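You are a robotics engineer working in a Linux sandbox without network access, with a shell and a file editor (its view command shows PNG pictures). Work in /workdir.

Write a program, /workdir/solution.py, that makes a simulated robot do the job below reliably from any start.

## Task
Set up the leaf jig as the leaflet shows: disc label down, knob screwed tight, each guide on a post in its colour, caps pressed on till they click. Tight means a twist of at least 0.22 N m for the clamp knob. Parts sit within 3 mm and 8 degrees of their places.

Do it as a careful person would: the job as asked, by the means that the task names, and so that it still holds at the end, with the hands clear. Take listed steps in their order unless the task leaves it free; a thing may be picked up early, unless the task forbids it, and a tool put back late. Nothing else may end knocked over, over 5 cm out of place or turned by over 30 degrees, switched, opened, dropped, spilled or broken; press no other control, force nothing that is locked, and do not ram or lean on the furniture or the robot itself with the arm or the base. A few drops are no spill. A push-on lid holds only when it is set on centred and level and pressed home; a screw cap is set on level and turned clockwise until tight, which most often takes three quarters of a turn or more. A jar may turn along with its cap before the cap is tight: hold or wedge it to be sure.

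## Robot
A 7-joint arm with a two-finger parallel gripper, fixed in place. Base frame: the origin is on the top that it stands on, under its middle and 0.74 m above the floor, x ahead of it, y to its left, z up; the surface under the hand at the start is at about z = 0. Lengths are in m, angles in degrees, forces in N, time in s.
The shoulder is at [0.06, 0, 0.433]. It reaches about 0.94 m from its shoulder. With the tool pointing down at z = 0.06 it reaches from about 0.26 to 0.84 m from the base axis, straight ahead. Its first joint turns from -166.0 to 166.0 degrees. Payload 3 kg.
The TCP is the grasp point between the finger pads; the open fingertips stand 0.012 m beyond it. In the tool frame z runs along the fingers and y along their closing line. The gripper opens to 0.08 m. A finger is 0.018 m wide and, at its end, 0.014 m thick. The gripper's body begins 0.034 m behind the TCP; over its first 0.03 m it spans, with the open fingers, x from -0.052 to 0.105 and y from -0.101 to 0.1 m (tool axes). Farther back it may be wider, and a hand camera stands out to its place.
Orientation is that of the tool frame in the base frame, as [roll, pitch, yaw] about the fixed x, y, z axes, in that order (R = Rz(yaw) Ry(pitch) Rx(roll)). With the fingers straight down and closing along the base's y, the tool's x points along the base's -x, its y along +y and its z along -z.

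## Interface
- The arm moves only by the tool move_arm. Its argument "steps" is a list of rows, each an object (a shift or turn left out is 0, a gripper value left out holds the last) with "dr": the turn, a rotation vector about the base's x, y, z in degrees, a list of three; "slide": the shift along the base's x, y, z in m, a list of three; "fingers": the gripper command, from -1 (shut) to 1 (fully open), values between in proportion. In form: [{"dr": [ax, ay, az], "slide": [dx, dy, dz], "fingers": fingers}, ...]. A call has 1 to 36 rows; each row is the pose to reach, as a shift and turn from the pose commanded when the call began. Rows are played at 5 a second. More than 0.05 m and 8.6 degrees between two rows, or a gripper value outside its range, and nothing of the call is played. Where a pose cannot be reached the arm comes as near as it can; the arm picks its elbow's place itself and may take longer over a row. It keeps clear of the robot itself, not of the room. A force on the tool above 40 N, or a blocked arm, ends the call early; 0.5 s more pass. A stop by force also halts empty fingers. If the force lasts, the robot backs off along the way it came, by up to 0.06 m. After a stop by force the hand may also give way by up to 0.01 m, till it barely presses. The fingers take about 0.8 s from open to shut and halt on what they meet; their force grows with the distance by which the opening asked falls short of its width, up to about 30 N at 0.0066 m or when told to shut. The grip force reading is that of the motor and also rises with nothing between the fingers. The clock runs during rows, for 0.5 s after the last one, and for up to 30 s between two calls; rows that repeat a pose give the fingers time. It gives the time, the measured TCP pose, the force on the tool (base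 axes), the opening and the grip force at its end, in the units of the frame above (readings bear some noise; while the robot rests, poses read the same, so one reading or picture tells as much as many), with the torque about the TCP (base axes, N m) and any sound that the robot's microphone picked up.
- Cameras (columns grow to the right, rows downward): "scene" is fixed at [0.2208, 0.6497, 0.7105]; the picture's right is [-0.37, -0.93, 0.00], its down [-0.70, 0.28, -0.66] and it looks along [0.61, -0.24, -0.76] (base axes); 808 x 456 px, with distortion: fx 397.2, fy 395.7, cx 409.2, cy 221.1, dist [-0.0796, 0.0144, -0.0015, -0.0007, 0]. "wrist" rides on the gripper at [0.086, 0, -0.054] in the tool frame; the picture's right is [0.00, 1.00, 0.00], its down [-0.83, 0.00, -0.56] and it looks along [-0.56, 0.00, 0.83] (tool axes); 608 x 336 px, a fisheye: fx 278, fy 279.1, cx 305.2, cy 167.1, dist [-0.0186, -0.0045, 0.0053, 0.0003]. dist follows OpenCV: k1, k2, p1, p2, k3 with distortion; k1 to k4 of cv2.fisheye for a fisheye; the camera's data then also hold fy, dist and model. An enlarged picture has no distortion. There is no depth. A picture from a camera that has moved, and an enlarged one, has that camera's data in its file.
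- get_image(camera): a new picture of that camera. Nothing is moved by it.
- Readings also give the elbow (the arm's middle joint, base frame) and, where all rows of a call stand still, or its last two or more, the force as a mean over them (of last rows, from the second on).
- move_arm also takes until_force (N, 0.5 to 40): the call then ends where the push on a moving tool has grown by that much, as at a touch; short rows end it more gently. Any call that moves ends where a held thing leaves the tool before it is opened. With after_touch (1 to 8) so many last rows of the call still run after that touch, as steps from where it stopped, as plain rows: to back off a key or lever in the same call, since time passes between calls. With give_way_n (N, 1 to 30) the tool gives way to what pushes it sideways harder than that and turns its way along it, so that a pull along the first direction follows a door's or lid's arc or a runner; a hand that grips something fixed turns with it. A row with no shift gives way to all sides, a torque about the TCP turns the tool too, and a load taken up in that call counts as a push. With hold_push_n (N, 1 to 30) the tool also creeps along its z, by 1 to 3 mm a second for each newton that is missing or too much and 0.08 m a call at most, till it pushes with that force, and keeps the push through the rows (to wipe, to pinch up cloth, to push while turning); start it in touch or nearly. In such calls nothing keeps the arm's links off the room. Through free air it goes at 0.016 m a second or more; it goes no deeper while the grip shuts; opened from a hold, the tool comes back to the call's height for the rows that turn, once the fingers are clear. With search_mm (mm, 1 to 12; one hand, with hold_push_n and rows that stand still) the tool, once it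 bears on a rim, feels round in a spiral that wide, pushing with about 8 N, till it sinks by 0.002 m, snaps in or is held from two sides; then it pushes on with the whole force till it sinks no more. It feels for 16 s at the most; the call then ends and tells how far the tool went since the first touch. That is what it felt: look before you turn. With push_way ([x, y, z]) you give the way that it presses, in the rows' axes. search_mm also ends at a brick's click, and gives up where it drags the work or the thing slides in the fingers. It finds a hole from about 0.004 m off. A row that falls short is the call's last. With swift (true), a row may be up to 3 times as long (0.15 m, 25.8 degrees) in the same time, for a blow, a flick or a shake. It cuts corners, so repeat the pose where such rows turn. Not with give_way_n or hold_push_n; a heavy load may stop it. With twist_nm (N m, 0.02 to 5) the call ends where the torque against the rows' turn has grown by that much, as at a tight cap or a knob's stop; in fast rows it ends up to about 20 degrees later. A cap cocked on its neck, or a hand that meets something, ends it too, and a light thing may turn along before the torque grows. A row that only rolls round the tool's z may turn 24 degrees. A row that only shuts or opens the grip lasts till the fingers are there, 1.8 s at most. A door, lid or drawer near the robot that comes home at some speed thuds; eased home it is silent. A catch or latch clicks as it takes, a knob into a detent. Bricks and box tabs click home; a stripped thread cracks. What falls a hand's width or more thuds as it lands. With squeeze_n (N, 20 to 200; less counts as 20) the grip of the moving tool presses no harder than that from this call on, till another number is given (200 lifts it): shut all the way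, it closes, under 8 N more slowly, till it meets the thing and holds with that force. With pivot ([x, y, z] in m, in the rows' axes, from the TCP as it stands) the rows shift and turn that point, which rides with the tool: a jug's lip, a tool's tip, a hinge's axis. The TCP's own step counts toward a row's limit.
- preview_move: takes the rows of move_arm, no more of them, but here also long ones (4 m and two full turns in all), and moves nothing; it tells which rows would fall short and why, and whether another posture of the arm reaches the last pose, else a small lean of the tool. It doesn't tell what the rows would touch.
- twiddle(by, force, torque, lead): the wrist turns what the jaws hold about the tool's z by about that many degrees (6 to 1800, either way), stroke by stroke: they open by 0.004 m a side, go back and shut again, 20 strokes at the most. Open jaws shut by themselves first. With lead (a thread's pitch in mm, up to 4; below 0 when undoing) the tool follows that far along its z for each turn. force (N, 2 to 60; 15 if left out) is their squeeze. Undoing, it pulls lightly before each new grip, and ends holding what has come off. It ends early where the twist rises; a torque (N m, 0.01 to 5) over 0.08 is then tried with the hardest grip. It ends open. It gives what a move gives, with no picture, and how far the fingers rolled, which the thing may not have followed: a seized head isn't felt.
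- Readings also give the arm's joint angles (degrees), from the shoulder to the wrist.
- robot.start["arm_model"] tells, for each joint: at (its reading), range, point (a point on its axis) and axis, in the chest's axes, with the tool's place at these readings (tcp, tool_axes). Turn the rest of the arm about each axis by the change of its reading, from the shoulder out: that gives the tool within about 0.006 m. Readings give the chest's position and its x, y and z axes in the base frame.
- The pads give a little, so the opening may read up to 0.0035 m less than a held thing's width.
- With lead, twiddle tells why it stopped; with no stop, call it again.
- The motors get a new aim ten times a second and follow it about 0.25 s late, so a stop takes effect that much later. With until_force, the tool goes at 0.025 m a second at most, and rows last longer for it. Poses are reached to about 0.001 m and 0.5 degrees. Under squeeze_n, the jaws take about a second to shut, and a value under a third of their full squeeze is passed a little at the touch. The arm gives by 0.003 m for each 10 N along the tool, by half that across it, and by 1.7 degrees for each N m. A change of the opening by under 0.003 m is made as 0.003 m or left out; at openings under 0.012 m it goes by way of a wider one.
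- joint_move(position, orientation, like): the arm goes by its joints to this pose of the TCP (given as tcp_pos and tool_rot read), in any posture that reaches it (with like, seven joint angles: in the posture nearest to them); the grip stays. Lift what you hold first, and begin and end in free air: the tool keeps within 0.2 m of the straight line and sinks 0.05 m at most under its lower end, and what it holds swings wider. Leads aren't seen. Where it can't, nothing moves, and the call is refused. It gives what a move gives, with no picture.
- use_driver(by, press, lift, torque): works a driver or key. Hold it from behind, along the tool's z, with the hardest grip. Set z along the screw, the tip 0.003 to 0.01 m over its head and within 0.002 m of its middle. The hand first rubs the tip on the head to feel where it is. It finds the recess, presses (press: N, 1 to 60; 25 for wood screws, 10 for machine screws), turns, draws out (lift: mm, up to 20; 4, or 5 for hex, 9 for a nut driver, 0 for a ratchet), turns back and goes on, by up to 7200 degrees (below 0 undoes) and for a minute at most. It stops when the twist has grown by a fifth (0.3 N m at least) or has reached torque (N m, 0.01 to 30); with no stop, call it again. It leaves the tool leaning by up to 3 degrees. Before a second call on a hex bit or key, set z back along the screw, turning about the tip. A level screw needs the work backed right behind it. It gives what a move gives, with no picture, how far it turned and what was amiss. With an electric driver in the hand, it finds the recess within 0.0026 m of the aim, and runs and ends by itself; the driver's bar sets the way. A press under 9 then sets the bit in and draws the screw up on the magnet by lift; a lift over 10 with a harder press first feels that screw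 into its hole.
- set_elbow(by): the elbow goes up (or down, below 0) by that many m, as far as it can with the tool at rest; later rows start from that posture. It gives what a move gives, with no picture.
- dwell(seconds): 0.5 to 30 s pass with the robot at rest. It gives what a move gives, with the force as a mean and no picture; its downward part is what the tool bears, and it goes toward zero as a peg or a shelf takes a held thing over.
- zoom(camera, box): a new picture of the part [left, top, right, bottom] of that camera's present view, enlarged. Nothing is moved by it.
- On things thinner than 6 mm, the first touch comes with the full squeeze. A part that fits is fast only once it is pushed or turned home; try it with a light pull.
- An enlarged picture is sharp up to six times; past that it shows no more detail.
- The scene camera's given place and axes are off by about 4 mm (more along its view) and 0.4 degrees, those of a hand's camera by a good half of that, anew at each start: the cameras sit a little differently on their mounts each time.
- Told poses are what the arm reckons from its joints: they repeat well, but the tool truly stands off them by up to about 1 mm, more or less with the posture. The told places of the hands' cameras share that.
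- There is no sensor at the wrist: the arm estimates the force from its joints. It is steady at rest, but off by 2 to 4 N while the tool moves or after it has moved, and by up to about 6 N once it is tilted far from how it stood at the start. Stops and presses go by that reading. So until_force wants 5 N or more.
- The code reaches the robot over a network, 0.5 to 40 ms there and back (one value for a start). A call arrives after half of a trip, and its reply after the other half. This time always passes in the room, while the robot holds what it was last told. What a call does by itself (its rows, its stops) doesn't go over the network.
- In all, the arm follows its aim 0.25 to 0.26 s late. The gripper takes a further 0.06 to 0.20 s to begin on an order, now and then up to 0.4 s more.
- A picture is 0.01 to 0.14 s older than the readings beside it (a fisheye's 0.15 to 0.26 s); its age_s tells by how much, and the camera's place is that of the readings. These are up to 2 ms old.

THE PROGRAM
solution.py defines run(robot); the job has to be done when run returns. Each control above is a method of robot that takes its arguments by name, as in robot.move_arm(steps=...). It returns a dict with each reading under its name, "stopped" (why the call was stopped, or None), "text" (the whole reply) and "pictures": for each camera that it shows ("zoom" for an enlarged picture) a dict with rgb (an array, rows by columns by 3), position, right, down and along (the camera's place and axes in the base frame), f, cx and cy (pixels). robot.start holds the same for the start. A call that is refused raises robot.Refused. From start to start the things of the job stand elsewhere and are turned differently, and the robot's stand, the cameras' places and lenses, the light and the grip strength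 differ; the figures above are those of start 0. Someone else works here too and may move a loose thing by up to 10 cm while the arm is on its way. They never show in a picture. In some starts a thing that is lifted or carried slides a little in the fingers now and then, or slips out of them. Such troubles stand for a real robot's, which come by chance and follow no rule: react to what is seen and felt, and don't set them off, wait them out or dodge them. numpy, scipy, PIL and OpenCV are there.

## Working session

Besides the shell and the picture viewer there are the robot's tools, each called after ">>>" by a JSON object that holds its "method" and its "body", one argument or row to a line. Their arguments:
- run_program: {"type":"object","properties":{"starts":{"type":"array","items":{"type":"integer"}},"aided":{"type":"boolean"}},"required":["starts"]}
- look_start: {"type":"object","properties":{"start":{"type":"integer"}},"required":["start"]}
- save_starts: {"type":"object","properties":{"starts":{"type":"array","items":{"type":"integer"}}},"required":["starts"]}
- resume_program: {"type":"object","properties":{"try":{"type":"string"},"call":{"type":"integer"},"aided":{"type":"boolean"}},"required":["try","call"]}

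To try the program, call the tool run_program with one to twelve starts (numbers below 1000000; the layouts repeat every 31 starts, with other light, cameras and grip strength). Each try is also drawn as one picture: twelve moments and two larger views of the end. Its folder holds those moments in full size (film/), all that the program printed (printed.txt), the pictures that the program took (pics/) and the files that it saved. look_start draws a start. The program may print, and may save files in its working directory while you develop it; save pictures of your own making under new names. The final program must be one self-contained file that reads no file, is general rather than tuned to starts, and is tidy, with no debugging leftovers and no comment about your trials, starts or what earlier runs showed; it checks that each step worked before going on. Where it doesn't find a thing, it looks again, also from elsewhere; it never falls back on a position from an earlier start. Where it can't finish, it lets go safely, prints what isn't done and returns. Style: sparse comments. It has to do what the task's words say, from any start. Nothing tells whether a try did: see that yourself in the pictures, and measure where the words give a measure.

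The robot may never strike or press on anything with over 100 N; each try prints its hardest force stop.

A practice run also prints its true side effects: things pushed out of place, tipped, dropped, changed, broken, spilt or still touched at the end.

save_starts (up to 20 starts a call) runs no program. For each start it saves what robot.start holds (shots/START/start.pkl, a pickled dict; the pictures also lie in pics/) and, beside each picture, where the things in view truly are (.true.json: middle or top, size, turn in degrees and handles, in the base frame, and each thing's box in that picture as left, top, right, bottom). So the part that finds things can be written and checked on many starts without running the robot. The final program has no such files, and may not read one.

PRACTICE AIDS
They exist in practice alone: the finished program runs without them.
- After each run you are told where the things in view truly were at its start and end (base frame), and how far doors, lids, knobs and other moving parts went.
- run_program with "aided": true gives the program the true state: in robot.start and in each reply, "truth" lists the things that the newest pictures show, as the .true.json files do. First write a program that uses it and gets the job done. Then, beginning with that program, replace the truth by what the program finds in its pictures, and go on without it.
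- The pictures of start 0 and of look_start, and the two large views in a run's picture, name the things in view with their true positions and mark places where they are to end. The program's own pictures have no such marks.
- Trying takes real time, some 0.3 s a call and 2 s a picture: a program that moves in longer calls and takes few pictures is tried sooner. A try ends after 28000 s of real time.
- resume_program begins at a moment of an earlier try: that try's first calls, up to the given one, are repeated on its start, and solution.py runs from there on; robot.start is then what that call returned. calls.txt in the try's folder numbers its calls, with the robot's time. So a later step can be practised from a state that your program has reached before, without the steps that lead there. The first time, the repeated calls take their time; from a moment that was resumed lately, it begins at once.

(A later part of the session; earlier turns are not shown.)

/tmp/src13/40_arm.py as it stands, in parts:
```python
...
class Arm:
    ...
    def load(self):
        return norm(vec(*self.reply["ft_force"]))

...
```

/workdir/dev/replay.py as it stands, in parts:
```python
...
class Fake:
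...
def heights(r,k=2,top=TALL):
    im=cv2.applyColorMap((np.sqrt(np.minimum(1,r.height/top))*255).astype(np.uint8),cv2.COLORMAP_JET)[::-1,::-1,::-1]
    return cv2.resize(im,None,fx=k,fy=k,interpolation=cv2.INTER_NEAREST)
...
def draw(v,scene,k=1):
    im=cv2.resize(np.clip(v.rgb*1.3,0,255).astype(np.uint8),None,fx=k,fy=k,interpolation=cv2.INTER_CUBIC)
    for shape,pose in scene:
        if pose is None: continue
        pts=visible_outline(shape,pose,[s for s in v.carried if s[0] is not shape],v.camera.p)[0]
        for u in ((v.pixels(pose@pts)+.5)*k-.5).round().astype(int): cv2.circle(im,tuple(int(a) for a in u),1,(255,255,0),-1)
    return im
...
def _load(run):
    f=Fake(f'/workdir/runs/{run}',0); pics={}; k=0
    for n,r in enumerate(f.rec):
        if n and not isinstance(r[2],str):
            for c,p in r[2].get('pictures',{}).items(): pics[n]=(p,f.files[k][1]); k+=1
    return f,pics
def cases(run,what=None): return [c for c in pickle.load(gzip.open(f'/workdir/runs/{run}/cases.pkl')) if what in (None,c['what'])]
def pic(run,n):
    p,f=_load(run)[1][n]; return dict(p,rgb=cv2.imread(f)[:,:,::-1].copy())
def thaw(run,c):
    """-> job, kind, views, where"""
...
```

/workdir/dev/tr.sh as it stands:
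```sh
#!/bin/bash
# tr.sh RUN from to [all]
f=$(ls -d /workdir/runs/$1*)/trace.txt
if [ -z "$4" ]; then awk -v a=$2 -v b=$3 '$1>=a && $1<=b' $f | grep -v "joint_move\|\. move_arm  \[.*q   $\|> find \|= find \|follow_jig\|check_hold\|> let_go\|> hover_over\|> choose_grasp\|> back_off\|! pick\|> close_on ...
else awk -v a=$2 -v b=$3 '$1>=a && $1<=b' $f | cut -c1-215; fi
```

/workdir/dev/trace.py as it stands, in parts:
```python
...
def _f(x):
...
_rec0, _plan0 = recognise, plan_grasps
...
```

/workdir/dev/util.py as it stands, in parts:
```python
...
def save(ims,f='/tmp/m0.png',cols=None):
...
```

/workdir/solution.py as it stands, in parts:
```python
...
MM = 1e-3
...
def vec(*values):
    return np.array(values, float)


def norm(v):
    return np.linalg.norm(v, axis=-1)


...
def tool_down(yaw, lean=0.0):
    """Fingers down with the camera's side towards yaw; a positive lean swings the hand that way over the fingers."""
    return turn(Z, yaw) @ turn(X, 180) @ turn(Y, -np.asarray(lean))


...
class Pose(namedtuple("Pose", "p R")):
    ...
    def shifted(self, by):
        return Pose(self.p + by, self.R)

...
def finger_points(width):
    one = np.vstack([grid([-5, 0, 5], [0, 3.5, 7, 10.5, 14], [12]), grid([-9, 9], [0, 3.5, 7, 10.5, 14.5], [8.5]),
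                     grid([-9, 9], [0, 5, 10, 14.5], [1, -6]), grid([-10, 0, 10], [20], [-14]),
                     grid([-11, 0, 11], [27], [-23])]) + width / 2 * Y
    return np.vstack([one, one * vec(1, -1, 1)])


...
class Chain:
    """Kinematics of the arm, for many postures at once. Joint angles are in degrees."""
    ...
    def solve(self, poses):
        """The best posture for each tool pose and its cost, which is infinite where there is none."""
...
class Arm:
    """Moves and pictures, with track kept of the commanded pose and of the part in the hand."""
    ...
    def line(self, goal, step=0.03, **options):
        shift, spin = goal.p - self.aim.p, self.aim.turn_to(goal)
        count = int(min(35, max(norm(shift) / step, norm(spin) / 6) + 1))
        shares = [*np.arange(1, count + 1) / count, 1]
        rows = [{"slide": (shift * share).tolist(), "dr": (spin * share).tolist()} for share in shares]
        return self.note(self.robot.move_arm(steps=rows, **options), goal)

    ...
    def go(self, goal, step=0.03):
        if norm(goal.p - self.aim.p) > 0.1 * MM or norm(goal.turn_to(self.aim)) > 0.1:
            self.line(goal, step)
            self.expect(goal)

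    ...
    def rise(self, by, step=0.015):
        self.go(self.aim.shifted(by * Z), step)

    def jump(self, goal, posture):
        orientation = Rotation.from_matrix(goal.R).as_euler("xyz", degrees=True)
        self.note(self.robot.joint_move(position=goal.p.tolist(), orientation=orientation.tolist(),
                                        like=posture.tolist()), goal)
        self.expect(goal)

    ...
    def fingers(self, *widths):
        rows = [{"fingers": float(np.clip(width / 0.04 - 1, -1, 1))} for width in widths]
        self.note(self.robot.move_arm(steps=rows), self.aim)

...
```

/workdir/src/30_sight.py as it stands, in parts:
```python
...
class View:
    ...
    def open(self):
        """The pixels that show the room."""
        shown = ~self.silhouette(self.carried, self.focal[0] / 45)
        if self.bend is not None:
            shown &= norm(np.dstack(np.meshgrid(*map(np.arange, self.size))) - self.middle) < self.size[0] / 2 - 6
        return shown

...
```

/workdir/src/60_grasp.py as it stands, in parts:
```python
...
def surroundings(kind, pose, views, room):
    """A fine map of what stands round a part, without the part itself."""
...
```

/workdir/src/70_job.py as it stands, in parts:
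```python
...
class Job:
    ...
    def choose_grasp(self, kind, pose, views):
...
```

```bash
cd /workdir/dev && cat util.py && cat > t7.py <<'EOF'
import sys
exec(open('replay.py').read())
ims=[]
def show(run,c):
    job,kind,views,pose=thaw(run,c); _S['job']=job
    gs=sorted(_plan0(kind,pose,views,job.room),key=lambda g:g.cost)
    print(run,c['n'],kind.name,_f(pose),len(gs),[round(float(g.cost),1) for g in gs[:4]])
    try: print('    ',_f(job.choose_grasp(kind,pose,views)[0]))
    except Trouble as e: print('    ',e)
    loc=surroundings(kind,pose,views,job.room)
    for v in views[:3]: ims.append(cv2.resize(draw(v,[(kind.shape,pose)]),(260,260),interpolation=cv2.INTER_AREA))
    ims.append(cv2.resize(heights(loc,top=0.1),(260,260),interpolation=cv2.INTER_NEAREST))
    r=job.room.relief; i,j=np.rint((pose.p-r.low)[:2]/r.step).astype(int)
    h=heights(r,1)[::-1,::-1].copy(); h[i,j]=255; h=cv2.copyMakeBorder(h,40,40,40,40,0)[i:i+81,j:j+81][::-1,::-1]
    ims.append(cv2.resize(h,(260,260),interpolation=cv2.INTER_NEAREST))
for a in sys.argv[1:]:
    run,n=a.split(':'); show(run,[c for c in cases(run,'plan') if c['n']>=int(n)][0])
save(ims,cols=5)
EOF
for s in 1 2 4 6 12 15; do grep -m1 "no clear grasp" ../runs/014_start$s/trace.txt | cut -c1-90; done
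```

```text
import json, numpy as np, cv2
from lib0 import *
def load(f):
    f=f.replace('.png','')
    c=json.load(open(f+'.json'))
    for k in ('position','right','down','along'): c[k]=np.array(c[k])
    c['rgb']=cv2.imread(f+'.png')[:,:,::-1].copy()
    return c
def rectify(c,O,ex,ey,xr,yr,res,grid=.01,gain=1.):
    xs=np.arange(xr[0],xr[1],res); ys=np.arange(yr[0],yr[1],res)
    X,Y=np.meshgrid(xs,ys)
    P=O+X.reshape(-1,1)*ex+Y.reshape(-1,1)*ey
    uv=project(c,P).astype(np.float32).reshape(*X.shape,2)
    im=cv2.remap(c['rgb'],uv[...,0],uv[...,1],cv2.INTER_CUBIC)
    im=np.clip(im*float(gain),0,255).astype(np.uint8)
    if grid:
        o=im.copy()
        for g in np.arange(np.ceil(xr[0]/grid),xr[1]/grid):
            u=int(round((g*grid-xr[0])/res)); cv2.line(o,(u,0),(u,im.shape[0]),(0,255,0) if g else (255,0,0),1)
        for g in np.arange(np.ceil(yr[0]/grid),yr[1]/grid):
            u=int(round((g*grid-yr[0])/res)); cv2.line(o,(0,u),(im.shape[1],u),(0,255,0) if g else (255,0,0),1)
        im=cv2.addWeighted(im,.75,o,.25,0)
        for g in np.arange(np.ceil(xr[0]/grid),xr[1]/grid):
            u=int(round((g*grid-xr[0])/res))
            if grid/res>30 or g%2==0: cv2.putText(im,f'{g*grid*1000:.0f}',(u+1,10),0,.35,(255,255,0))
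        for g in np.arange(np.ceil(yr[0]/grid),yr[1]/grid):
            u=int(round((g*grid-yr[0])/res)); cv2.putText(im,f'{g*grid*1000:.0f}',(0,u-1),0,.35,(255,255,0))
    return im
def save(ims,f='/tmp/m0.png',cols=None):
    cols=cols or len(ims)
    h=max(i.shape[0] for i in ims); w=max(i.shape[1] for i in ims)
    m=np.zeros((h*((len(ims)+cols-1)//cols),w*cols,3),np.uint8)
    for j,i in enumerate(ims):
        if i.ndim==2: i=np.dstack([i]*3)
        m[(j//cols)*h:(j//cols)*h+i.shape[0],(j%cols)*w:(j%cols)*w+i.shape[1]]=i
    cv2.imwrite(f,m[:,:,::-1])
 505  ! choose_grasp Trouble('there is no clear grasp on the cap')
 132  ! choose_grasp Trouble('there is no clear grasp on the knob')
 299  ! choose_grasp Trouble('there is no clear grasp on the red guide')
 677  ! choose_grasp Trouble('there is no clear grasp on the cap')
 127  ! choose_grasp Trouble('there is no clear grasp on the knob')
 518  ! choose_grasp Trouble('there is no clear grasp on the cap')
```

```bash
cd /workdir/dev && python3 t7.py 014_start1:505 014_start2:132 014_start4:299 014_start6:677 014_start12:127 014_start15:518
```

```text
014_start1 505 cap <[376.4 243.3   7.9] tilt 88.0@7 x@-82.0> 0 []
     there is no clear grasp on the cap
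014_start2 132 knob <[365.7  89.8  32.7] tilt 179.8@102 x@145.7> 0 []
     there is no clear grasp on the knob
014_start4 299 red guide <[218.9 780.1  12. ] tilt 0.5@-16 x@157.0> 20 [0.1, 0.3, 1.9, 2.3]
     there is no clear grasp on the red guide
014_start6 677 cap <[476.7 -57.4   9.2] tilt 88.3@77 x@28.6> 2 [11.9, 12.6]
     there is no clear grasp on the cap
014_start12 127 knob <[331.1 -75.4  16.6] tilt 88.2@-136 x@-45.2> 0 []
     there is no clear grasp on the knob
014_start15 518 cap <[375.4 231.8   0.3] tilt 0.4@-41 x@-111.7> 0 []
     there is no clear grasp on the cap
```

View /tmp/m0.png

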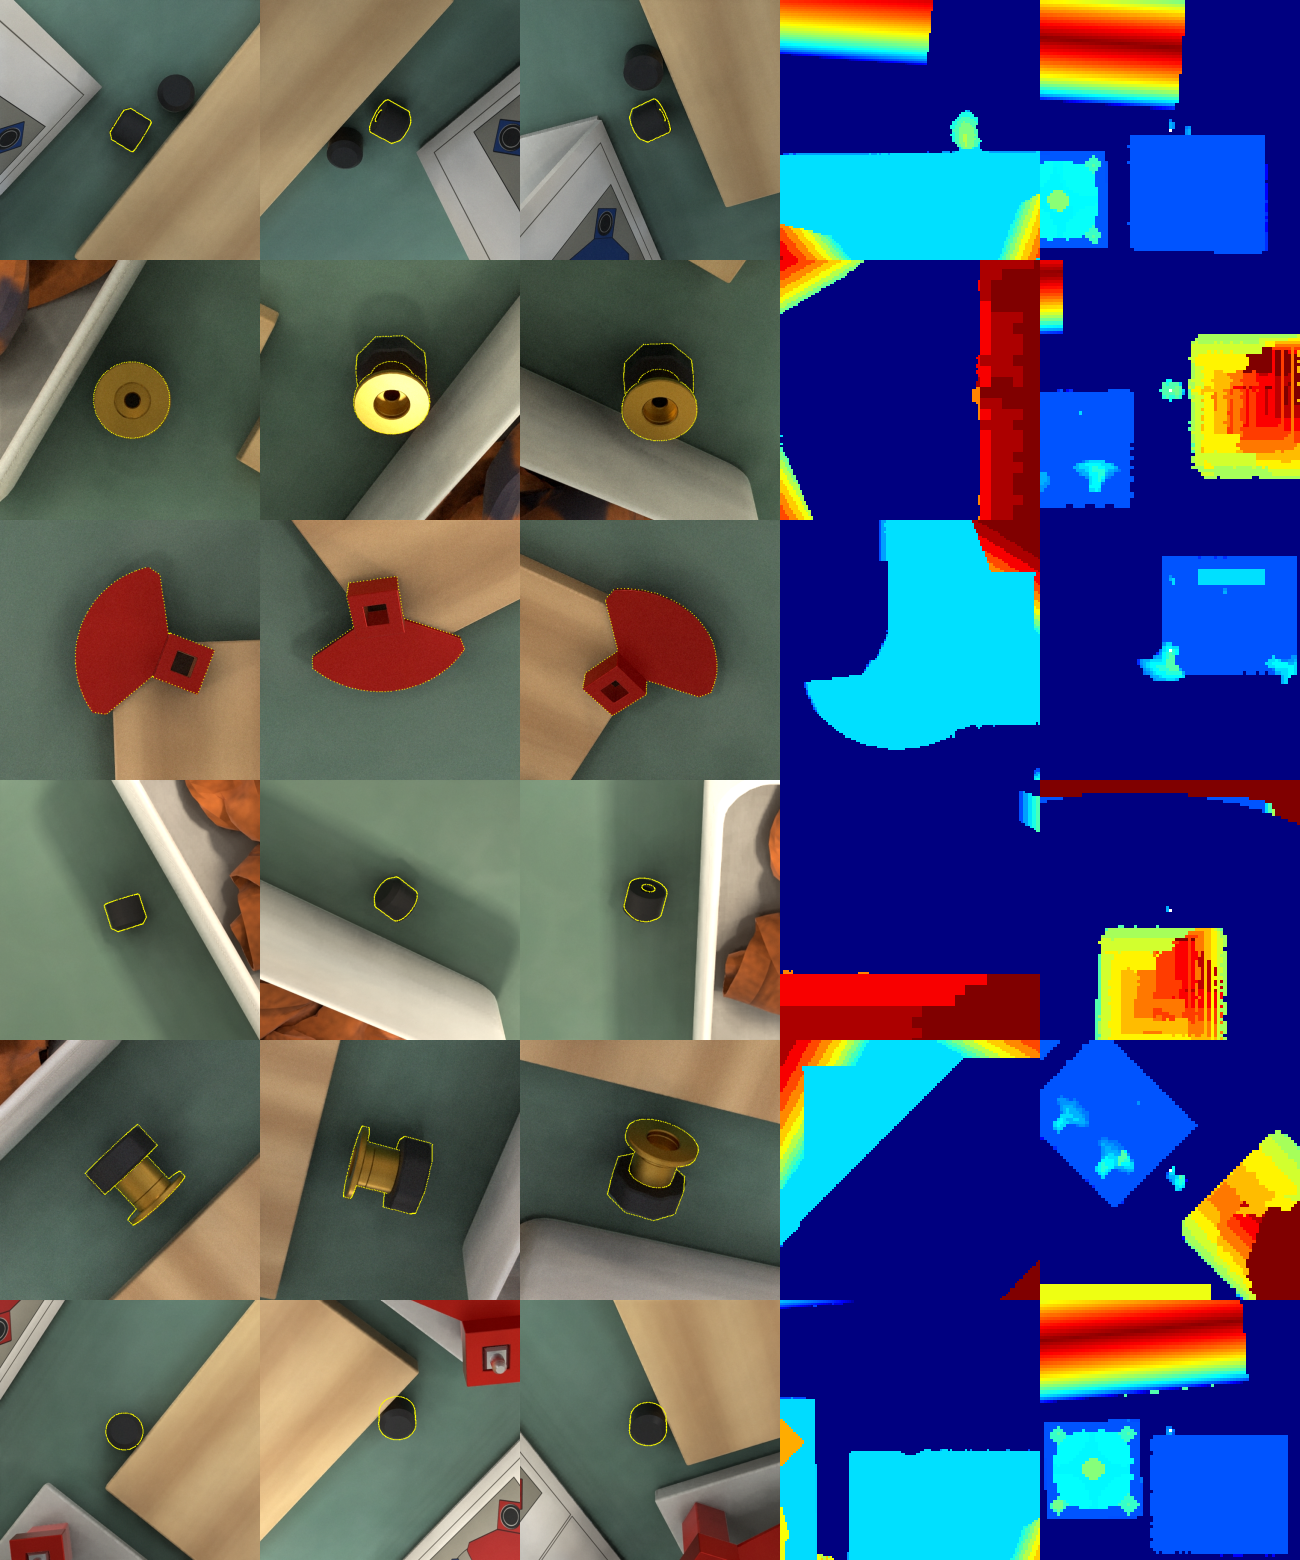

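```bash
cd /workdir && cat > dev/x1.py <<'EOF'


def run(robot):
    np.set_printoptions(suppress=True, precision=1, linewidth=200)
    arm = Arm(robot); chain = Chain(robot.start)
    T = robot.start["truth"]
    def near(x, y, T): return min(T, key=lambda t: norm(vec(*t['centre'][:2]) - vec(x, y) * MM))
    jig = [t for t in T if t['name'] == 'leaf jig base'][0]['centre']
    key = (round(jig[0] * 1000), round(jig[1] * 1000))
    plans = {(265, 420): [((376, 217), 14.5, (0, -45), 180, 0), ((383, 245), 18, (0, -30), 180, 15), ((335, 167), 45, (-30, 0), 180, 0), ((232, 157), 25, (0, 0), 90, 0)],
             (265, 470): [((366, 90), 33, (0, 35), 90, 20), ((329, 229), 26.5, (-30, 0), 90, 30)],
             (555, 180): [((324, -82), 35, (-30, 30), 45, 20), ((440, -23), 26.5, (0, 30), 0, 0)]}[key]
    arm.fingers(0)
    for (x, y), top, (dx, dy), yaw, lean in plans:
        if not (dx or dy): continue
        R = tool_down(yaw, lean)
        tip = finger_points(0) @ R.T; low = tip[tip[:, 2] < tip[:, 2].min() + 0.1 * MM].mean(0)
        goal = Pose(vec(x, y, top) * MM - low, R)
        arm.go(arm.aim.shifted(max(0, 0.25 - arm.aim.p[2]) * Z))
        hi = goal.shifted(0.2 * Z); q, c = chain.solve([hi])
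        arm.jump(hi, q[0]); arm.go(goal.shifted(0.02 * Z))
        T = robot.get_image(camera='wrist')['truth']; t0 = near(x, y, T)
        arm.line(goal.shifted(-4 * MM * Z), 2 * MM, until_force=5)
        print('touch', (arm.pose.p - goal.p) / MM, arm.reply['ft_force'], arm.reply['stopped'])
        for k in range(2):
            arm.line(arm.aim.shifted(vec(dx, dy, 0) * MM / 2), 4 * MM, hold_push_n=5, push_way=[0, 0, -1])
            print('  drag', (arm.pose.p - goal.p) / MM, arm.reply['ft_force'], arm.reply['stopped'])
        arm.rise(0.06)
        T = robot.get_image(camera='wrist')['truth']; t1 = near(x + dx, y + dy, [t for t in T if t['name'] == t0['name']])
        print(t0['name'], t0['centre'], t0['tilt'], '->', t1['centre'], t1['tilt'], 'asked', dx, dy)
EOF
cat src/*.py dev/x1.py > solution.py
```

```text
(no output)
```

>>> {"method": "run_program", "body": {
  "starts": [1,2,12],
  "aided": true
}}

```text
start 1: the program ran to its end; ended at 43 s after 27 calls; force stops 0; side effects: none; picture: runs/015_start1/film.png
truly, at the start (base frame, m): leaf jig base middle [0.265, 0.42, 0.029], turned -90.0 degrees; recordable disc middle [0.336, 0.635, 0.071], turned 90.0 degrees; red arc guide middle [0.182, 0.692, 0.019], turned -33.0 degrees; blue arc guide middle [0.179, 0.578, 0.017], turned -56.0 degrees; red arc guide middle [0.249, 0.271, 0.019], turned -153.0 degrees; blue arc guide middle [0.232, 0.157, 0.019], turned -180.0 degrees; black post cap middle [0.342, 0.751, 0.007], turned 162.0 degrees; black post cap middle [0.328, 0.548, 0.019], turned 150.0 degrees; black post cap middle [0.383, 0.245, 0.009], turned -88.0 degrees; black post cap middle [0.376, 0.217, 0.007], turned 146.0 degrees; clamp knob middle [0.335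, 0.167, 0.029], turned -99.0 degrees; leaf jig leaflet middle [0.518, 0.439, 0.133], turned -94.0 degrees; jig knob board middle [0.275, 0.205, 0.006], turned -90.0 degrees
truly, at the end (base frame, m): leaf jig base middle [0.265, 0.42, 0.029], turned -90.0 degrees; recordable disc middle [0.336, 0.635, 0.071], turned 90.0 degrees; red arc guide middle [0.182, 0.692, 0.019], turned -33.0 degrees; blue arc guide middle [0.179, 0.578, 0.017], turned -56.0 degrees; red arc guide middle [0.249, 0.271, 0.019], turned -153.0 degrees; blue arc guide middle [0.232, 0.157, 0.019], turned -180.0 degrees; black post cap middle [0.342, 0.751, 0.007], turned 162.0 degrees; black post cap middle [0.328, 0.548, 0.019], turned 150.0 degrees; black post cap middle [0.383, 0.23, 0.009], turned -85.0 degrees; black post cap middle [0.377, 0.175, 0.007], turned 146.0 degrees; clamp knob middle [0.304, 0.212, 0.029], turned -97.0 degrees; jig knob board middle [0.275, 0.205, 0.006], turned -90.0 degrees; orange club t-shirt middle [0.339, -0.086, 0.039], its own corners (two of the hem, then the upper outer ends) [[0.242, -0.101, 0.006], [0.332, -0.119, 0.006], [0.412, -0.15, 0.005], [0.303, -0.005, 0.005]], the middle of its top edge [0.438, -0.049, 0.015], 21% lying open; shirt basket middle [0.34, -0.09, 0.033], turned -90.0 degrees; leaf jig leaflet middle [0.518, 0.439, 0.133], turned -94.0 degrees
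touch [ 0.2  0.1 -0.3] [-0.6, 0.8, 1.8] stopped in row 13: the force on the tool changed by as much as was asked; the commanded pose now lies on the row's line, as far along as the tool got
  drag [  0.2 -22.3  -0.3] [-0.9, 2.1, 3.7] None
  drag [  0.4 -44.2  -0.3] [-2.1, 2.9, 5.2] None
black post cap [0.376, 0.217, 0.007] 0 -> [0.377, 0.175, 0.007] 0 asked 0 -45
touch [-0.   0.4 -0.2] [-2.0, 1.6, 1.8] stopped in row 13: the force on the tool changed by as much as was asked; the commanded pose now lies on the row's line, as far along as the tool got
  drag [ -0.1 -14.1  -0.1] [-0.3, 2.4, 5.1] None
  drag [  0.5 -29.4  -0.2] [-0.8, 2.7, 5.2] None
black post cap [0.383, 0.245, 0.009] 88 -> [0.383, 0.23, 0.009] 88 asked 0 -30
touch [ 0.4  0.3 -3.5] [-1.0, 0.5, 0.7] None
  drag [-15.    0.2 -10.6] [-0.5, 0.4, 1.1] None
  drag [-30.1   0.2 -16.1] [0.1, 0.6, 1.1] None
black post cap [0.377, 0.175, 0.007] 0 -> [0.377, 0.175, 0.007] 0 asked -30 0

start 2: the program ran to its end; ended at 34 s after 18 calls; force stops 0; side effects: none; picture: runs/015_start2/film.png
truly, at the start (base frame, m): leaf jig base middle [0.265, 0.47, 0.029], turned -90.0 degrees; recordable disc middle [0.337, 0.685, 0.071], turned 90.0 degrees; red arc guide middle [0.198, 0.791, 0.019], turned 144.0 degrees; blue arc guide middle [0.261, 0.636, 0.019], turned 176.0 degrees; red arc guide middle [0.229, 0.312, 0.019], turned 27.0 degrees; blue arc guide middle [0.232, 0.207, 0.019], turned -180.0 degrees; black post cap middle [0.291, 0.725, 0.019], turned 151.0 degrees; black post cap middle [0.339, 0.78, 0.019], turned 76.0 degrees; black post cap middle [0.329, 0.229, 0.019], turned -35.0 degrees; black post cap middle [0.363, 0.193, 0.019], turned -83.0 degrees; clamp knob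 middle [0.366, 0.09, 0.017], turned -146.0 degrees; leaf jig leaflet middle [0.54, 0.47, 0.133], turned -88.0 degrees; jig knob board middle [0.275, 0.255, 0.006], turned -90.0 degrees
truly, at the end (base frame, m): leaf jig base middle [0.265, 0.47, 0.029], turned -90.0 degrees; recordable disc middle [0.337, 0.685, 0.071], turned 90.0 degrees; red arc guide middle [0.198, 0.791, 0.019], turned 144.0 degrees; blue arc guide middle [0.261, 0.636, 0.019], turned 176.0 degrees; red arc guide middle [0.229, 0.312, 0.019], turned 27.0 degrees; blue arc guide middle [0.232, 0.207, 0.019], turned 180.0 degrees; black post cap middle [0.339, 0.78, 0.019], turned 76.0 degrees; black post cap middle [0.303, 0.229, 0.019], turned -35.0 degrees; black post cap middle [0.363, 0.193, 0.019], turned -83.0 degrees; clamp knob middle [0.369, 0.117, 0.017], turned -129.0 degrees; jig knob board middle [0.275, 0.255, 0.006], turned -90.0 degrees; orange club t-shirt middle [0.339, -0.037, 0.039], its own corners (two of the hem, then the upper outer ends) [[0.242, -0.052, 0.007], [0.331, -0.07, 0.006], [0.412, -0.101, 0.005], [0.303, 0.045, 0.005]], the middle of its top edge [0.438, 0.0, 0.015], 21% lying open; shirt basket middle [0.34, -0.041, 0.033], turned -90.0 degrees; leaf jig leaflet middle [0.54, 0.47, 0.133], turned -88.0 degrees
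touch [ 0.1 -0.2  1.7] [2.2, 0.2, 1.2] stopped in row 13: the force on the tool changed by as much as was asked; the commanded pose now lies on the row's line, as far along as the tool got
  drag [-0.1 17.3  1.5] [1.1, -2.6, 4.3] None
  drag [ 0.3 35.1  2.9] [1.1, -3.2, 9.1] None
clamp knob [0.366, 0.09, 0.017] 180 -> [0.369, 0.117, 0.017] 180 asked 0 35
touch [ 0.5 -0.2  2.2] [2.4, 0.4, 1.2] stopped in row 11: the force on the tool changed by as much as was asked; the commanded pose now lies on the row's line, as far along as the tool got
  drag [-14.8   0.2   2. ] [3.5, 0.3, 3.4] None
  drag [-29.5   0.    2.1] [3.2, -0.5, 1.2] None
black post cap [0.329, 0.229, 0.019] 0 -> [0.303, 0.229, 0.019] 0 asked -30 0

start 12: the program ran to its end; ended at 32 s after 18 calls; force stops 0; side effects: none; picture: runs/015_start12/film.png
truly, at the start (base frame, m): leaf jig base middle [0.555, 0.18, 0.029], turned -135.0 degrees; recordable disc middle [0.758, 0.281, 0.071], turned 45.0 degrees; red arc guide middle [0.712, 0.447, 0.019], turned 28.0 degrees; blue arc guide middle [0.59, 0.333, 0.018], turned -153.0 degrees; red arc guide middle [0.416, 0.083, 0.019], turned 135.0 degrees; blue arc guide middle [0.346, 0.018, 0.019], turned 135.0 degrees; black post cap middle [0.782, 0.425, 0.007], turned 55.0 degrees; black post cap middle [0.719, 0.296, 0.019], turned 79.0 degrees; black post cap middle [0.44, -0.023, 0.019], turned -132.0 degrees; black post cap middle [0.468, 0.149, 0.007], turned -143.0 degrees; clamp knob middle [0.319, -0.087, 0.017], turned -46.0 degrees; jig knob board middle [0.41, 0.021, 0.006], turned -135.0 degrees; leaf jig leaflet middle [0.76, 0.045, 0.133], turned -128.0 degrees; jig disc board middle [0.714, 0.325, 0.016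], turned -135.0 degrees
truly, at the end (base frame, m): leaf jig base middle [0.555, 0.18, 0.029], turned -135.0 degrees; recordable disc middle [0.758, 0.281, 0.071], turned 45.0 degrees; red arc guide middle [0.712, 0.447, 0.019], turned 28.0 degrees; blue arc guide middle [0.59, 0.333, 0.018], turned -153.0 degrees; red arc guide middle [0.416, 0.083, 0.019], turned 135.0 degrees; blue arc guide middle [0.346, 0.018, 0.019], turned 135.0 degrees; black post cap middle [0.782, 0.425, 0.007], turned 55.0 degrees; black post cap middle [0.719, 0.296, 0.019], turned 79.0 degrees; black post cap middle [0.44, 0.004, 0.019], turned -133.0 degrees; black post cap middle [0.468, 0.149, 0.007], turned -143.0 degrees; clamp knob middle [0.303, -0.072, 0.017], turned -40.0 degrees; jig knob board middle [0.41, 0.021, 0.006], turned -135.0 degrees; orange club t-shirt middle [0.25, -0.23, 0.039], its own corners (two of the hem, then the upper outer ends) [[0.17, -0.172, 0.006], [0.221, -0.248, 0.006], [0.256, -0.327, 0.005], [0.281, -0.147, 0.005]], the middle of its top edge [0.345, -0.274, 0.015], 21% lying open; leaf jig leaflet middle [0.76, 0.045, 0.133], turned -128.0 degrees; shirt basket middle [0.247, -0.233, 0.033], turned -135.0 degrees; jig disc board middle [0.714, 0.325, 0.016], turned -135.0 degrees
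touch [ 0.5 -0.3 -3.6] [-0.1, -0.9, -0.4] stopped in row 14: the force on the tool changed by as much as was asked; the commanded pose now lies on the row's line, as far along as the tool got
  drag [-14.4  15.   -3.3] [1.5, -2.9, 4.3] None
  drag [-29.7  29.8  -5.8] [0.9, -1.1, 3.4] None
clamp knob [0.319, -0.087, 0.017] 90 -> [0.303, -0.072, 0.017] 90 asked -30 30
touch [0.4 0.2 0.5] [-0.6, 0.0, 1.0] stopped in row 13: the force on the tool changed by as much as was asked; the commanded pose now lies on the row's line, as far along as the tool got
  drag [-0.1 14.1  0.3] [0.6, -2.9, 4.8] None
  drag [ 0.4 28.9  0.3] [0.4, -3.7, 5.6] None
black post cap [0.44, -0.023, 0.019] 0 -> [0.44, 0.004, 0.019] 0 asked 0 30
```

```bash
cd /workdir && grep -B4 "met something" runs/014_start0/trace.txt | grep -v "^--\|! pick" | cut -c1-220 | head -24; echo; grep -h -B3 "! .*fell short" runs/014_start{1,4,5,15}/trace.txt | grep -v "! pick\|! mount\|^--" | cut -c1-260; echo; grep -B5 -m1 "met something" runs/014_start15/trace.txt | cut -c1-220; echo; dev/tr.sh 014_start10 80 125 all | head -50
```

```text
 241    fit Fit(<[759.5 386.7   5.1] tilt 16.4@10 x@134.6> s=0.96 sup=142) moved [ 0.2 -0.5 -0. ] [ 0.1 -0.1  0. ]
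 241  > close_on red guide Grasp(<[759.4 385.1  21.3] tilt 165.0@45 x@-135.4> open 27 inhand <[ 3.1 -0.  16. ] tilt 151.5@-180 x@90.0> cost 8.71)
 243   . move_arm  [759.  385.3  66.7] F [0.4 0.2 0. ] w 0.0265 0.0 q   
 244   . move_arm {'until_force': 7} [760.4 386.   25.2] F [1.8 0.1 4.6] w 0.0264 0.0 q   
 244  ! close_on Trouble('the fingers met something on the way to the red guide')
 267    fit Fit(<[759.5 386.6   5. ] tilt 16.3@11 x@135.1> s=0.96 sup=143) moved [-0.  -0.7  0.1] [-0.1 -0.1  0. ]
 267  > close_on red guide Grasp(<[761.8 387.5  22.1] tilt 165.0@45 x@-134.9> open 27 inhand <[ 6.6  0.  16. ] tilt 151.5@180 x@90.0> cost 12.71)
 269   . move_arm  [761.7 387.5  67. ] F [ 0.8 -0.5 -0.8] w 0.0265 0.0 q   
 270   . move_arm {'until_force': 7} [762.6 388.1  24.6] F [ 0.4 -0.5  4.2] w 0.0265 0.1 q   
 270  ! close_on Trouble('the fingers met something on the way to the red guide')
 297    fit Fit(<[759.3 387.9   5. ] tilt 16.1@11 x@135.6> s=1.00 sup=122) moved [-0.4  0.1  0.3] [ 0.1 -0.1 -0.1]
 297  > close_on red guide Grasp(<[758.6 385.8  21.5] tilt 142.5@46 x@45.7> open 27 inhand <[-8.5  0.  14.4] tilt 129.2@0 x@-90.0> cost 10.33)
 299   . move_arm  [758.9 385.4  66.5] F [ 1.9 -0.8  0.5] w 0.0265 0.2 q   
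 300   . move_arm {'until_force': 7} [759.9 386.1  24.9] F [2.2 1.2 4.1] w 0.0265 0.1 q   
 300  ! close_on Trouble('the fingers met something on the way to the red guide')
 326    fit Fit(<[759.8 388.5   5. ] tilt 15.9@12 x@135.9> s=0.85 sup=91) moved [-0.5  0.2  0.1] [ 0.  -0.2 -0. ]
 326  > close_on red guide Grasp(<[762.1 389.4  22.1] tilt 165.0@46 x@45.9> open 30 inhand <[-6.6  0.  16. ] tilt 151.8@0 x@-90.0> cost 12.09)
 328   . move_arm  [762.  389.2  66.9] F [ 1.4 -0.4  0.2] w 0.0295 0.0 q   
 329   . move_arm {'until_force': 7} [763.  389.7  24.5] F [ 0.9 -0.9  4.3] w 0.0294 0.2 q   
 329  ! close_on Trouble('the fingers met something on the way to the red guide')
 354    fit Fit(<[760.6 388.2   4.9] tilt 15.7@12 x@136.8> s=0.95 sup=138) moved [-0.1 -0.8 -0.1] [ 0.1 -0.1  0.1]
 354  > close_on red guide Grasp(<[763.1 389.5  20.4] tilt 165.0@47 x@-133.3> open 30 inhand <[ 6.6  0.  14.3] tilt 151.9@-180 x@90.0> cost 12.27)
 356   . move_arm  [762.7 389.4  65.2] F [ 0.  -0.1  0.1] w 0.0295 0.0 q   
 357   . move_arm {'until_force': 7} [764.  390.2  24.7] F [ 1.1 -1.3  2. ] w 0.0295 0.0 q  stopped in row 13: the force on the tool changed by as much as was asked; the commanded pose now lies on the r 

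 429  > let_go
 430   . move_arm  [319.9 474.4  65.2] F [-1.8  0.4  1.4] w 0.0314 0.1 q   
 431  . move_arm  [319.7 474.6 104.9] F [-1.1  0.1  0.2] w 0.0314 0.2 q   
 431 ! lower Trouble("the arm didn't get there (it fell short)")
 722  > let_go
 723   . move_arm  [210.1 415.4  66.1] F [ 0.6 -1.2  0. ] w 0.031 0.0 q   
 724  . move_arm  [210.7 415.  106.9] F [ 1.4 -1.5 -0.6] w 0.031 0.1 q   
 724 ! lower Trouble("the arm didn't get there (it fell short)")
 570  > let_go
 571   . move_arm  [438.1  85.6  64.1] F [1.1 0.9 2.3] w 0.0302 0.1 q   
 572  . move_arm  [438.2  85.1 106.8] F [ 0.9 -0.4  2.2] w 0.0302 0.1 q   
 572 ! lower Trouble("the arm didn't get there (it fell short)")
 490  > let_go
 491   . move_arm  [258.3 404.6  63.3] F [-0.4 -1.  -0.8] w 0.0312 0.0 q   
 492  . move_arm  [259.2 403.9 103.4] F [-0.8 -0.8 -1.2] w 0.0312 0.0 q   
 492 ! lower Trouble("the arm didn't get there (it fell short)")

 292  . move_arm  [246.7 720.9  63.1] F [ 0.3 -0.5 -0.6] w 0.0356 0.0 q   
 294    fit Fit(<[247.8 717.6   4. ] tilt 15.8@91 x@-137.2> s=0.98 sup=117) moved [-0.2 -0.4  0.1] [-0.  -0.  -0.2]
 294  > close_on red guide Grasp(<[246.7 720.5  17.9] tilt 168.4@-47 x@-47.0> open 36 inhand <[ 0.   0.  14.3] tilt 180.0@125 x@90.0> cost 1.26)
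 296   . move_arm  [246.7 720.9  63.2] F [ 0.3 -0.5 -0.7] w 0.0356 0.2 q   
 297   . move_arm {'until_force': 7} [246.1 721.4  23.9] F [-1.4 -0.5  1. ] w 0.0356 0.4 q  stopped in row 13: the force on the tool changed by as much as was asked; the commanded pose now lies on the r 
 297  ! close_on Trouble('the fingers met something on the way to the red guide')

  82     fit Fit(<[341.2 670.2  72. ] tilt 90.0@179 x@177.6> s=0.83 sup=614) moved [1.5 1.3 1. ] [0.  0.  3.3]
  82  = fit_rack Fit(<[341.1 670.2   1. ] tilt 0.0@-2 x@179.3> s=0.83 sup=0) 0.1s
  82 > pick_disc
  82  > disc_approach <[ 0. -0. 57.] tilt 90.0@90 x@90.0>
  82  = disc_approach [0.7591,<[217.2 468.8  75.9] tilt 120.0@0 x@-89.6>,[ 96.  44.  -9. 124. -81.  55.  74.]] 0.0s
  82  > disc_approach <[ 0. -0. 57.] tilt 90.0@-90 x@-90.0>
  82  = disc_approach [0.9305,<[217.2 468.8  75.9] tilt 120.0@0 x@90.4>,[  96.   44.   -9.  124.  -81.   55. -106.]] 0.0s
  83  . move_arm  [304.8 710.7 219.9] F [-0.8 -1.  -0.9] w 0.0304 0.1 q   
  84  . joint_move  [305.  680.  181.2] F [ 0.5 -0.2 -1.7] w 0.0304 0.1 q [ 82  51 -15  80  14  53  46]  
  85  . joint_move  [271.4 671.  174.3] F [ 0.8  0.  -0.7] w 0.0304 0.0 q [ 73  46   0  89   0  45 -17]  
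  87     fit Fit(<[342.2 669.7  72. ] tilt 90.2@179 x@-0.4> s=0.76 sup=152) moved [ 1.1 -0.4 -0. ] [-0.  -0.2 -0.1]
  87  = fit_rack Fit(<[342.4 669.7   1. ] tilt 0.2@180 x@179.1> s=0.76 sup=0) 0.0s
  87  > close_on disc Grasp(<[341.2 670.2 129. ] tilt 180.0@178 x@-90.7> open 30 inhand <[ 0. -0. 57.] tilt 90.0@90 x@90.0> cost 0.00)
  89   . move_arm  [341.6 670.3 174.3] F [ 1.  -0.9 -0.3] w 0.0304 0.0 q   
  90   . move_arm {'until_force': 7} [341.7 670.3 129. ] F [ 0.   0.8 -0.8] w 0.0304 0.0 q   
  91   . move_arm  [341.7 670.3 129. ] F [-0.1  0.9 -0.7] w 0.0005 37.9 q   
  92  . move_arm  [341.3 670.2 169. ] F [-0.1 -0.9 -1. ] w 0.0005 37.8 q   
  92 > place_disc
  92  > disc_approach <[ 0. -0. 57.] tilt 90.0@90 x@90.0>
  92  = disc_approach [0.7838,<[217.2 468.8  75.9] tilt 120.0@0 x@-89.6>,[ 96.  44.  -9. 124. -81.  55.  74.]] 0.0s
  93  . move_arm  [341.4 669.8 220.1] F [-0.3  0.3 -1.2] w 0.0005 37.6 q   
  94  . joint_move  [217.6 468.7 220.2] F [ 1.8  0.9 -1.6] w 0.0 36.5 q [ 94  20  -7 135 -77  60  61]  
  95  . move_arm  [217.3 468.4 136.1] F [ 2.2  0.6 -2.1] w 0.0 36.2 q   
  97     fit Fit(<[265.6 468.5   0.4] tilt 0.0@106 x@135.1> s=0.98 sup=209) moved [ 0.5 -0.6  0. ] [-0.  -0.  -0.3]
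  97  = follow_jig 0.0008 0.0s
  98  . move_arm  [217.9 468.2 100.7] F [ 1.3 -0.4 -0.1] w 0.0 35.4 q   
  99  . move_arm {'until_force': 7} [218.  468.4  77. ] F [1.4 0.6 3.7] w 0.0002 36.6 q   
 100  . move_arm  [218.2 468.4  77.1] F [ 1.  -1.  -1.3] w 0.0303 0.0 q   
 101  . move_arm  [218.2 468.4  77. ] F [ 1.  -1.1 -1.4] w 0.0553 0.1 q   
 102  . move_arm  [218.2 468.4  76.9] F [ 1.  -1.1 -1.3] w 0.08 0.0 q   
 103  . move_arm  [187.4 467.9  76. ] F [ 1.7  0.2 -0.2] w 0.08 0.1 q   
 104  . move_arm  [188.1 467.8 155.9] F [ 1.1 -0.2 -0.1] w 0.08 0.0 q   
 104 > finish
 104  > height_over disc label down on the hub
 105   . joint_move  [211.2 465.6 186.4] F [-0.2  0.  -1.1] w 0.08 0.0 q [ 70  17   1 139  -1  24  72]  
 108   . joint_move  [263.2 457.6 186.6] F [-0.3 -0.8  0.3] w 0.08 0.0 q [ 62  18   4 137  -2  25  -8]  
 109   . joint_move  [314.3 443.3 186. ] F [-0.2  1.5 -0.5] w 0.08 0.1 q [ 57  19   3 135  -2  26 -90]  
 111      fit Fit(<[265.4 469.1   0.4] tilt 0.0@103 x@135.4> s=0.74 sup=200) moved [-0.2  0.6 -0. ] [-0.   0.   0.3]
 111   = follow_jig 0.0006 0.1s
 111     fit Fit(<[264.3 473.7  39.4] tilt 5.4@-27 x@144.6> s=0.15 sup=-242) moved [-1.1  4.5  2.3] [2.8 4.6 9.2]
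 111     fit Fit(<[265.1 472.3  42.9] tilt 3.3@-21 x@142.9> s=0.12 sup=-251) moved [-0.3  3.2  0.8] [1.4 3.  7.5]
 111     fit Fit(<[266.4 469.8  47.6] tilt 2.1@3 x@139.3> s=0.12 sup=-244) moved [1.1 0.7 0.6] [-0.   2.1  3.9]
 111 ! finish Trouble('not seen in place: disc label down on the hub')
 111 > back_off
 112 > get_bearings
 112  > survey
 113   . move_arm  [314.  443.2 340.3] F [-0.7 -0.1 -0.9] w 0.08 0.0 q   
 114   . joint_move  [521.9  86.  341.1] F [ 0.2 -0.4 -0.9] w 0.08 0.0 q [ 12  -5   0 138  -8  49 -76]  
 115   . joint_move  [ 390.3 -273.7  339.7] F [ 1.5  0.  -0.6] w 0.08 0.1 q [-36 -11   0 145 -15  51 -62]  
 118   . joint_move  [ 478.  -101.9  340. ] F [-0.6 -0.3  0. ] w 0.08 0.0 q [-10 -10   0 144 -15  51 -62]  
```

```bash
cd /workdir/dev && cat > t8.py <<'EOF'
exec(open('replay.py').read())
run='014_start10'
f,pics=_load(run)
ims=[]
for n in (87,97,107,111):
    im=pic(run,n)['rgb']; ims.append(cv2.resize(np.clip(im*1.3,0,255).astype(np.uint8),(int(420*im.shape[1]/im.shape[0]),420),interpolation=cv2.INTER_CUBIC))
    print(n,[(t['centre'],t['tilt']) for t in f.rec[n][2]['truth'] if 'disc' in t['name'] and 'board' not in t['name']])
save(ims,cols=2)
for r in ['014_start%d'%k for k in (0,1,2,3,4,5,6,7,12,15,18)]:
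    f=Fake('/workdir/runs/'+r,0)
    for n,x in enumerate(f.rec):
        if n and x[0]=='get_image' and x[2]['width']<0.003 and n<130: print(r,n,x[2]['tcp_pos'],x[2]['width'],[(np.round((np.array(t['centre'])-x[2]['tcp_pos'])*1000),t['tilt']) for t in x[2]['truth'] if t['name']=='recordable disc'])
EOF
python3 t8.py; cd ..; python3 - <<'EOF'
import pickle
r=pickle.load(open('/workdir/runs/014_start1/replies.pkl','rb'))
for n in range(426,432): print(n,r[n][0],str(r[n][1])[:200],'->',r[n][2]['text'][:600].replace('\n',' | '))
EOF
```

```text
87 [([0.341, 0.671, 0.071], 90)]
97 [([0.273, 0.469, 0.103], 30)]
107 [([0.282, 0.47, 0.043], 31)]
111 [([0.282, 0.47, 0.043], 31)]
426 move_arm {'steps': [{'slide': [-5.748516043794597e-05, 0.0004218163561630813, -0.007196184525215689], 'dr': [-0.06889979640442007, -0.046855637807192735, -0.21623163473435672]}, {'slide': [-0.00011497032087589 -> t: 689.8 | tcp_pos: [0.3197, 0.4738, 0.0775] | tool_rot: [179.7, 0.7, 54.5] | ft_force: [-1.4, 0.6, 1.7] | wrist_torque: [-0.23, -0.2, 0.21] | width: 0.0172 | gripper_force: 24.2 | joint angles: [62.3, 38.8, -0.9, 123.9, 1.0, 18.1, -173.9] | elbow: [0.183, 0.2319, 0.628] | joints allow a turn about the tool's z of: [330.0, -80.0] | chest position: [0.0001, 0.0, 0.4329] | chest axes: [[1.0, 0.0, 0.0], [0.0, 1.0, 0.0], [0.0, 0.0, 1.0]]
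427 move_arm {'steps': [{'slide': [0.0, 0.0, -0.0033749999999999995], 'dr': [0.0, 0.0, 0.0]}, {'slide': [0.0, 0.0, -0.006749999999999999], 'dr': [0.0, 0.0, 0.0]}, {'slide': [0.0, 0.0, -0.010124999999999999], 'dr': -> t: 691.4 | tcp_pos: [0.3196, 0.4746, 0.0672] | tool_rot: [179.7, 0.8, 54.6] | ft_force: [-1.2, 1.2, 0.9] | wrist_torque: [-0.21, -0.18, 0.27] | width: 0.0172 | gripper_force: 23.3 | joint angles: [62.1, 40.4, -0.6, 123.1, 0.7, 17.3, -173.6] | elbow: [0.186, 0.2359, 0.6199] | joints allow a turn about the tool's z of: [330.0, -80.0] | chest position: [0.0001, 0.0, 0.4329] | chest axes: [[1.0, 0.0, 0.0], [0.0, 1.0, 0.0], [0.0, 0.0, 1.0]] | stopped in row 5: the force on the tool changed by as much as was asked; the commanded pose now lies on the row's line, as far along as the tool got
428 move_arm {'steps': [{}, {}, {}], 'hold_push_n': 25, 'push_way': [0, 0, -1], 'search_mm': 3} -> t: 698.0 | tcp_pos: [0.3199, 0.4744, 0.067] | tool_rot: [-179.7, 0.3, 54.7] | ft_force: [-1.8, -0.4, 4.7] | mean force: [-2.33, 0.55, 8.64] | wrist_torque: [-0.08, -0.16, 0.1] | width: 0.0172 | gripper_force: 24.2 | joint angles: [60.3, 40.4, 0.8, 123.4, -0.4, 16.4, -173.3] | elbow: [0.1921, 0.233, 0.62] | joints allow a turn about the tool's z of: [340.0, -80.0] | the tool went since the first touch: [0.0003, -0.0004, -0.0001] | chest position: [0.0001, 0.0, 0.4329] | chest axes: [[1.0, 0.0, 0.0], [0.0, 1.0, 0.0], [0.0, 0.0, 1.0]] | stopped in row 3: it sank and bears again, or is held from two sides; the commanded pose
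429 move_arm {'steps': [{}, {}, {}], 'hold_push_n': 30, 'push_way': [0, 0, -1]} -> t: 699.1 | tcp_pos: [0.3198, 0.4746, 0.0654] | tool_rot: [-179.6, 0.2, 54.6] | ft_force: [-8.0, -10.0, 27.8] | mean force: [-6.67, -7.88, 22.88] | wrist_torque: [-0.12, -0.23, 0.13] | width: 0.0172 | gripper_force: 24.3 | joint angles: [60.2, 40.7, 0.9, 123.3, -0.7, 16.2, -173.1] | elbow: [0.192, 0.2339, 0.6189] | joints allow a turn about the tool's z of: [340.0, -80.0] | chest position: [0.0, -0.0002, 0.4329] | chest axes: [[1.0, 0.0, 0.0003], [0.0, 1.0, 0.0004], [-0.0003, -0.0004, 1.0]] | heard: snap
430 move_arm {'steps': [{'fingers': -0.47}, {'fingers': -0.37}, {'fingers': -0.22000000000000008}]} -> t: 701.0 | tcp_pos: [0.3199, 0.4744, 0.0652] | tool_rot: [-179.8, 0.3, 54.5] | ft_force: [-1.8, 0.4, 1.4] | mean force: [-1.93, 0.46, 1.63] | wrist_torque: [-0.06, -0.28, 0.13] | width: 0.0314 | gripper_force: 0.1 | joint angles: [60.3, 40.7, 0.8, 123.3, -1.0, 16.3, -172.7] | elbow: [0.192, 0.2339, 0.6189] | joints allow a turn about the tool's z of: [340.0, -80.0] | chest position: [0.0001, 0.0, 0.4329] | chest axes: [[1.0, 0.0, 0.0], [0.0, 1.0, 0.0], [0.0, 0.0, 1.0]]
431 move_arm {'steps': [{'slide': [0.0, 0.0, 0.0125], 'dr': [0.0, 0.0, 0.0]}, {'slide': [0.0, 0.0, 0.025], 'dr': [0.0, 0.0, 0.0]}, {'slide': [0.0, 0.0, 0.037500000000000006], 'dr': [0.0, 0.0, 0.0]}, {'slide': [0.0 -> t: 702.5 | tcp_pos: [0.3197, 0.4746, 0.1049] | tool_rot: [-179.8, 0.3, 54.5] | ft_force: [-1.1, 0.1, 0.2] | wrist_torque: [-0.2, -0.13, 0.0] | width: 0.0314 | gripper_force: 0.2 | joint angles: [59.6, 34.6, 1.4, 125.8, -1.7, 19.9, -172.1] | elbow: [0.1829, 0.214, 0.646] | joints allow a turn about the tool's z of: [330.0, -80.0] | chest position: [0.0001, 0.0, 0.4329] | chest axes: [[1.0, 0.0, 0.0], [0.0, 1.0, 0.0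], [0.0, 0.0, 1.0]]Traceback (most recent call last):
  File "/workdir/dev/t8.py", line 12, in <module>
    if n and x[0]=='get_image' and x[2]['width']<0.003 and n<130: print(r,n,x[2]['tcp_pos'],x[2]['width'],[(np.round((np.array(t['centre'])-x[2]['tcp_pos'])*1000),t['tilt']) for t in x[2]['truth'] if t['name']=='recordable disc'])
                                   ~~~~^^^^^^^^^
KeyError: 'width'
```

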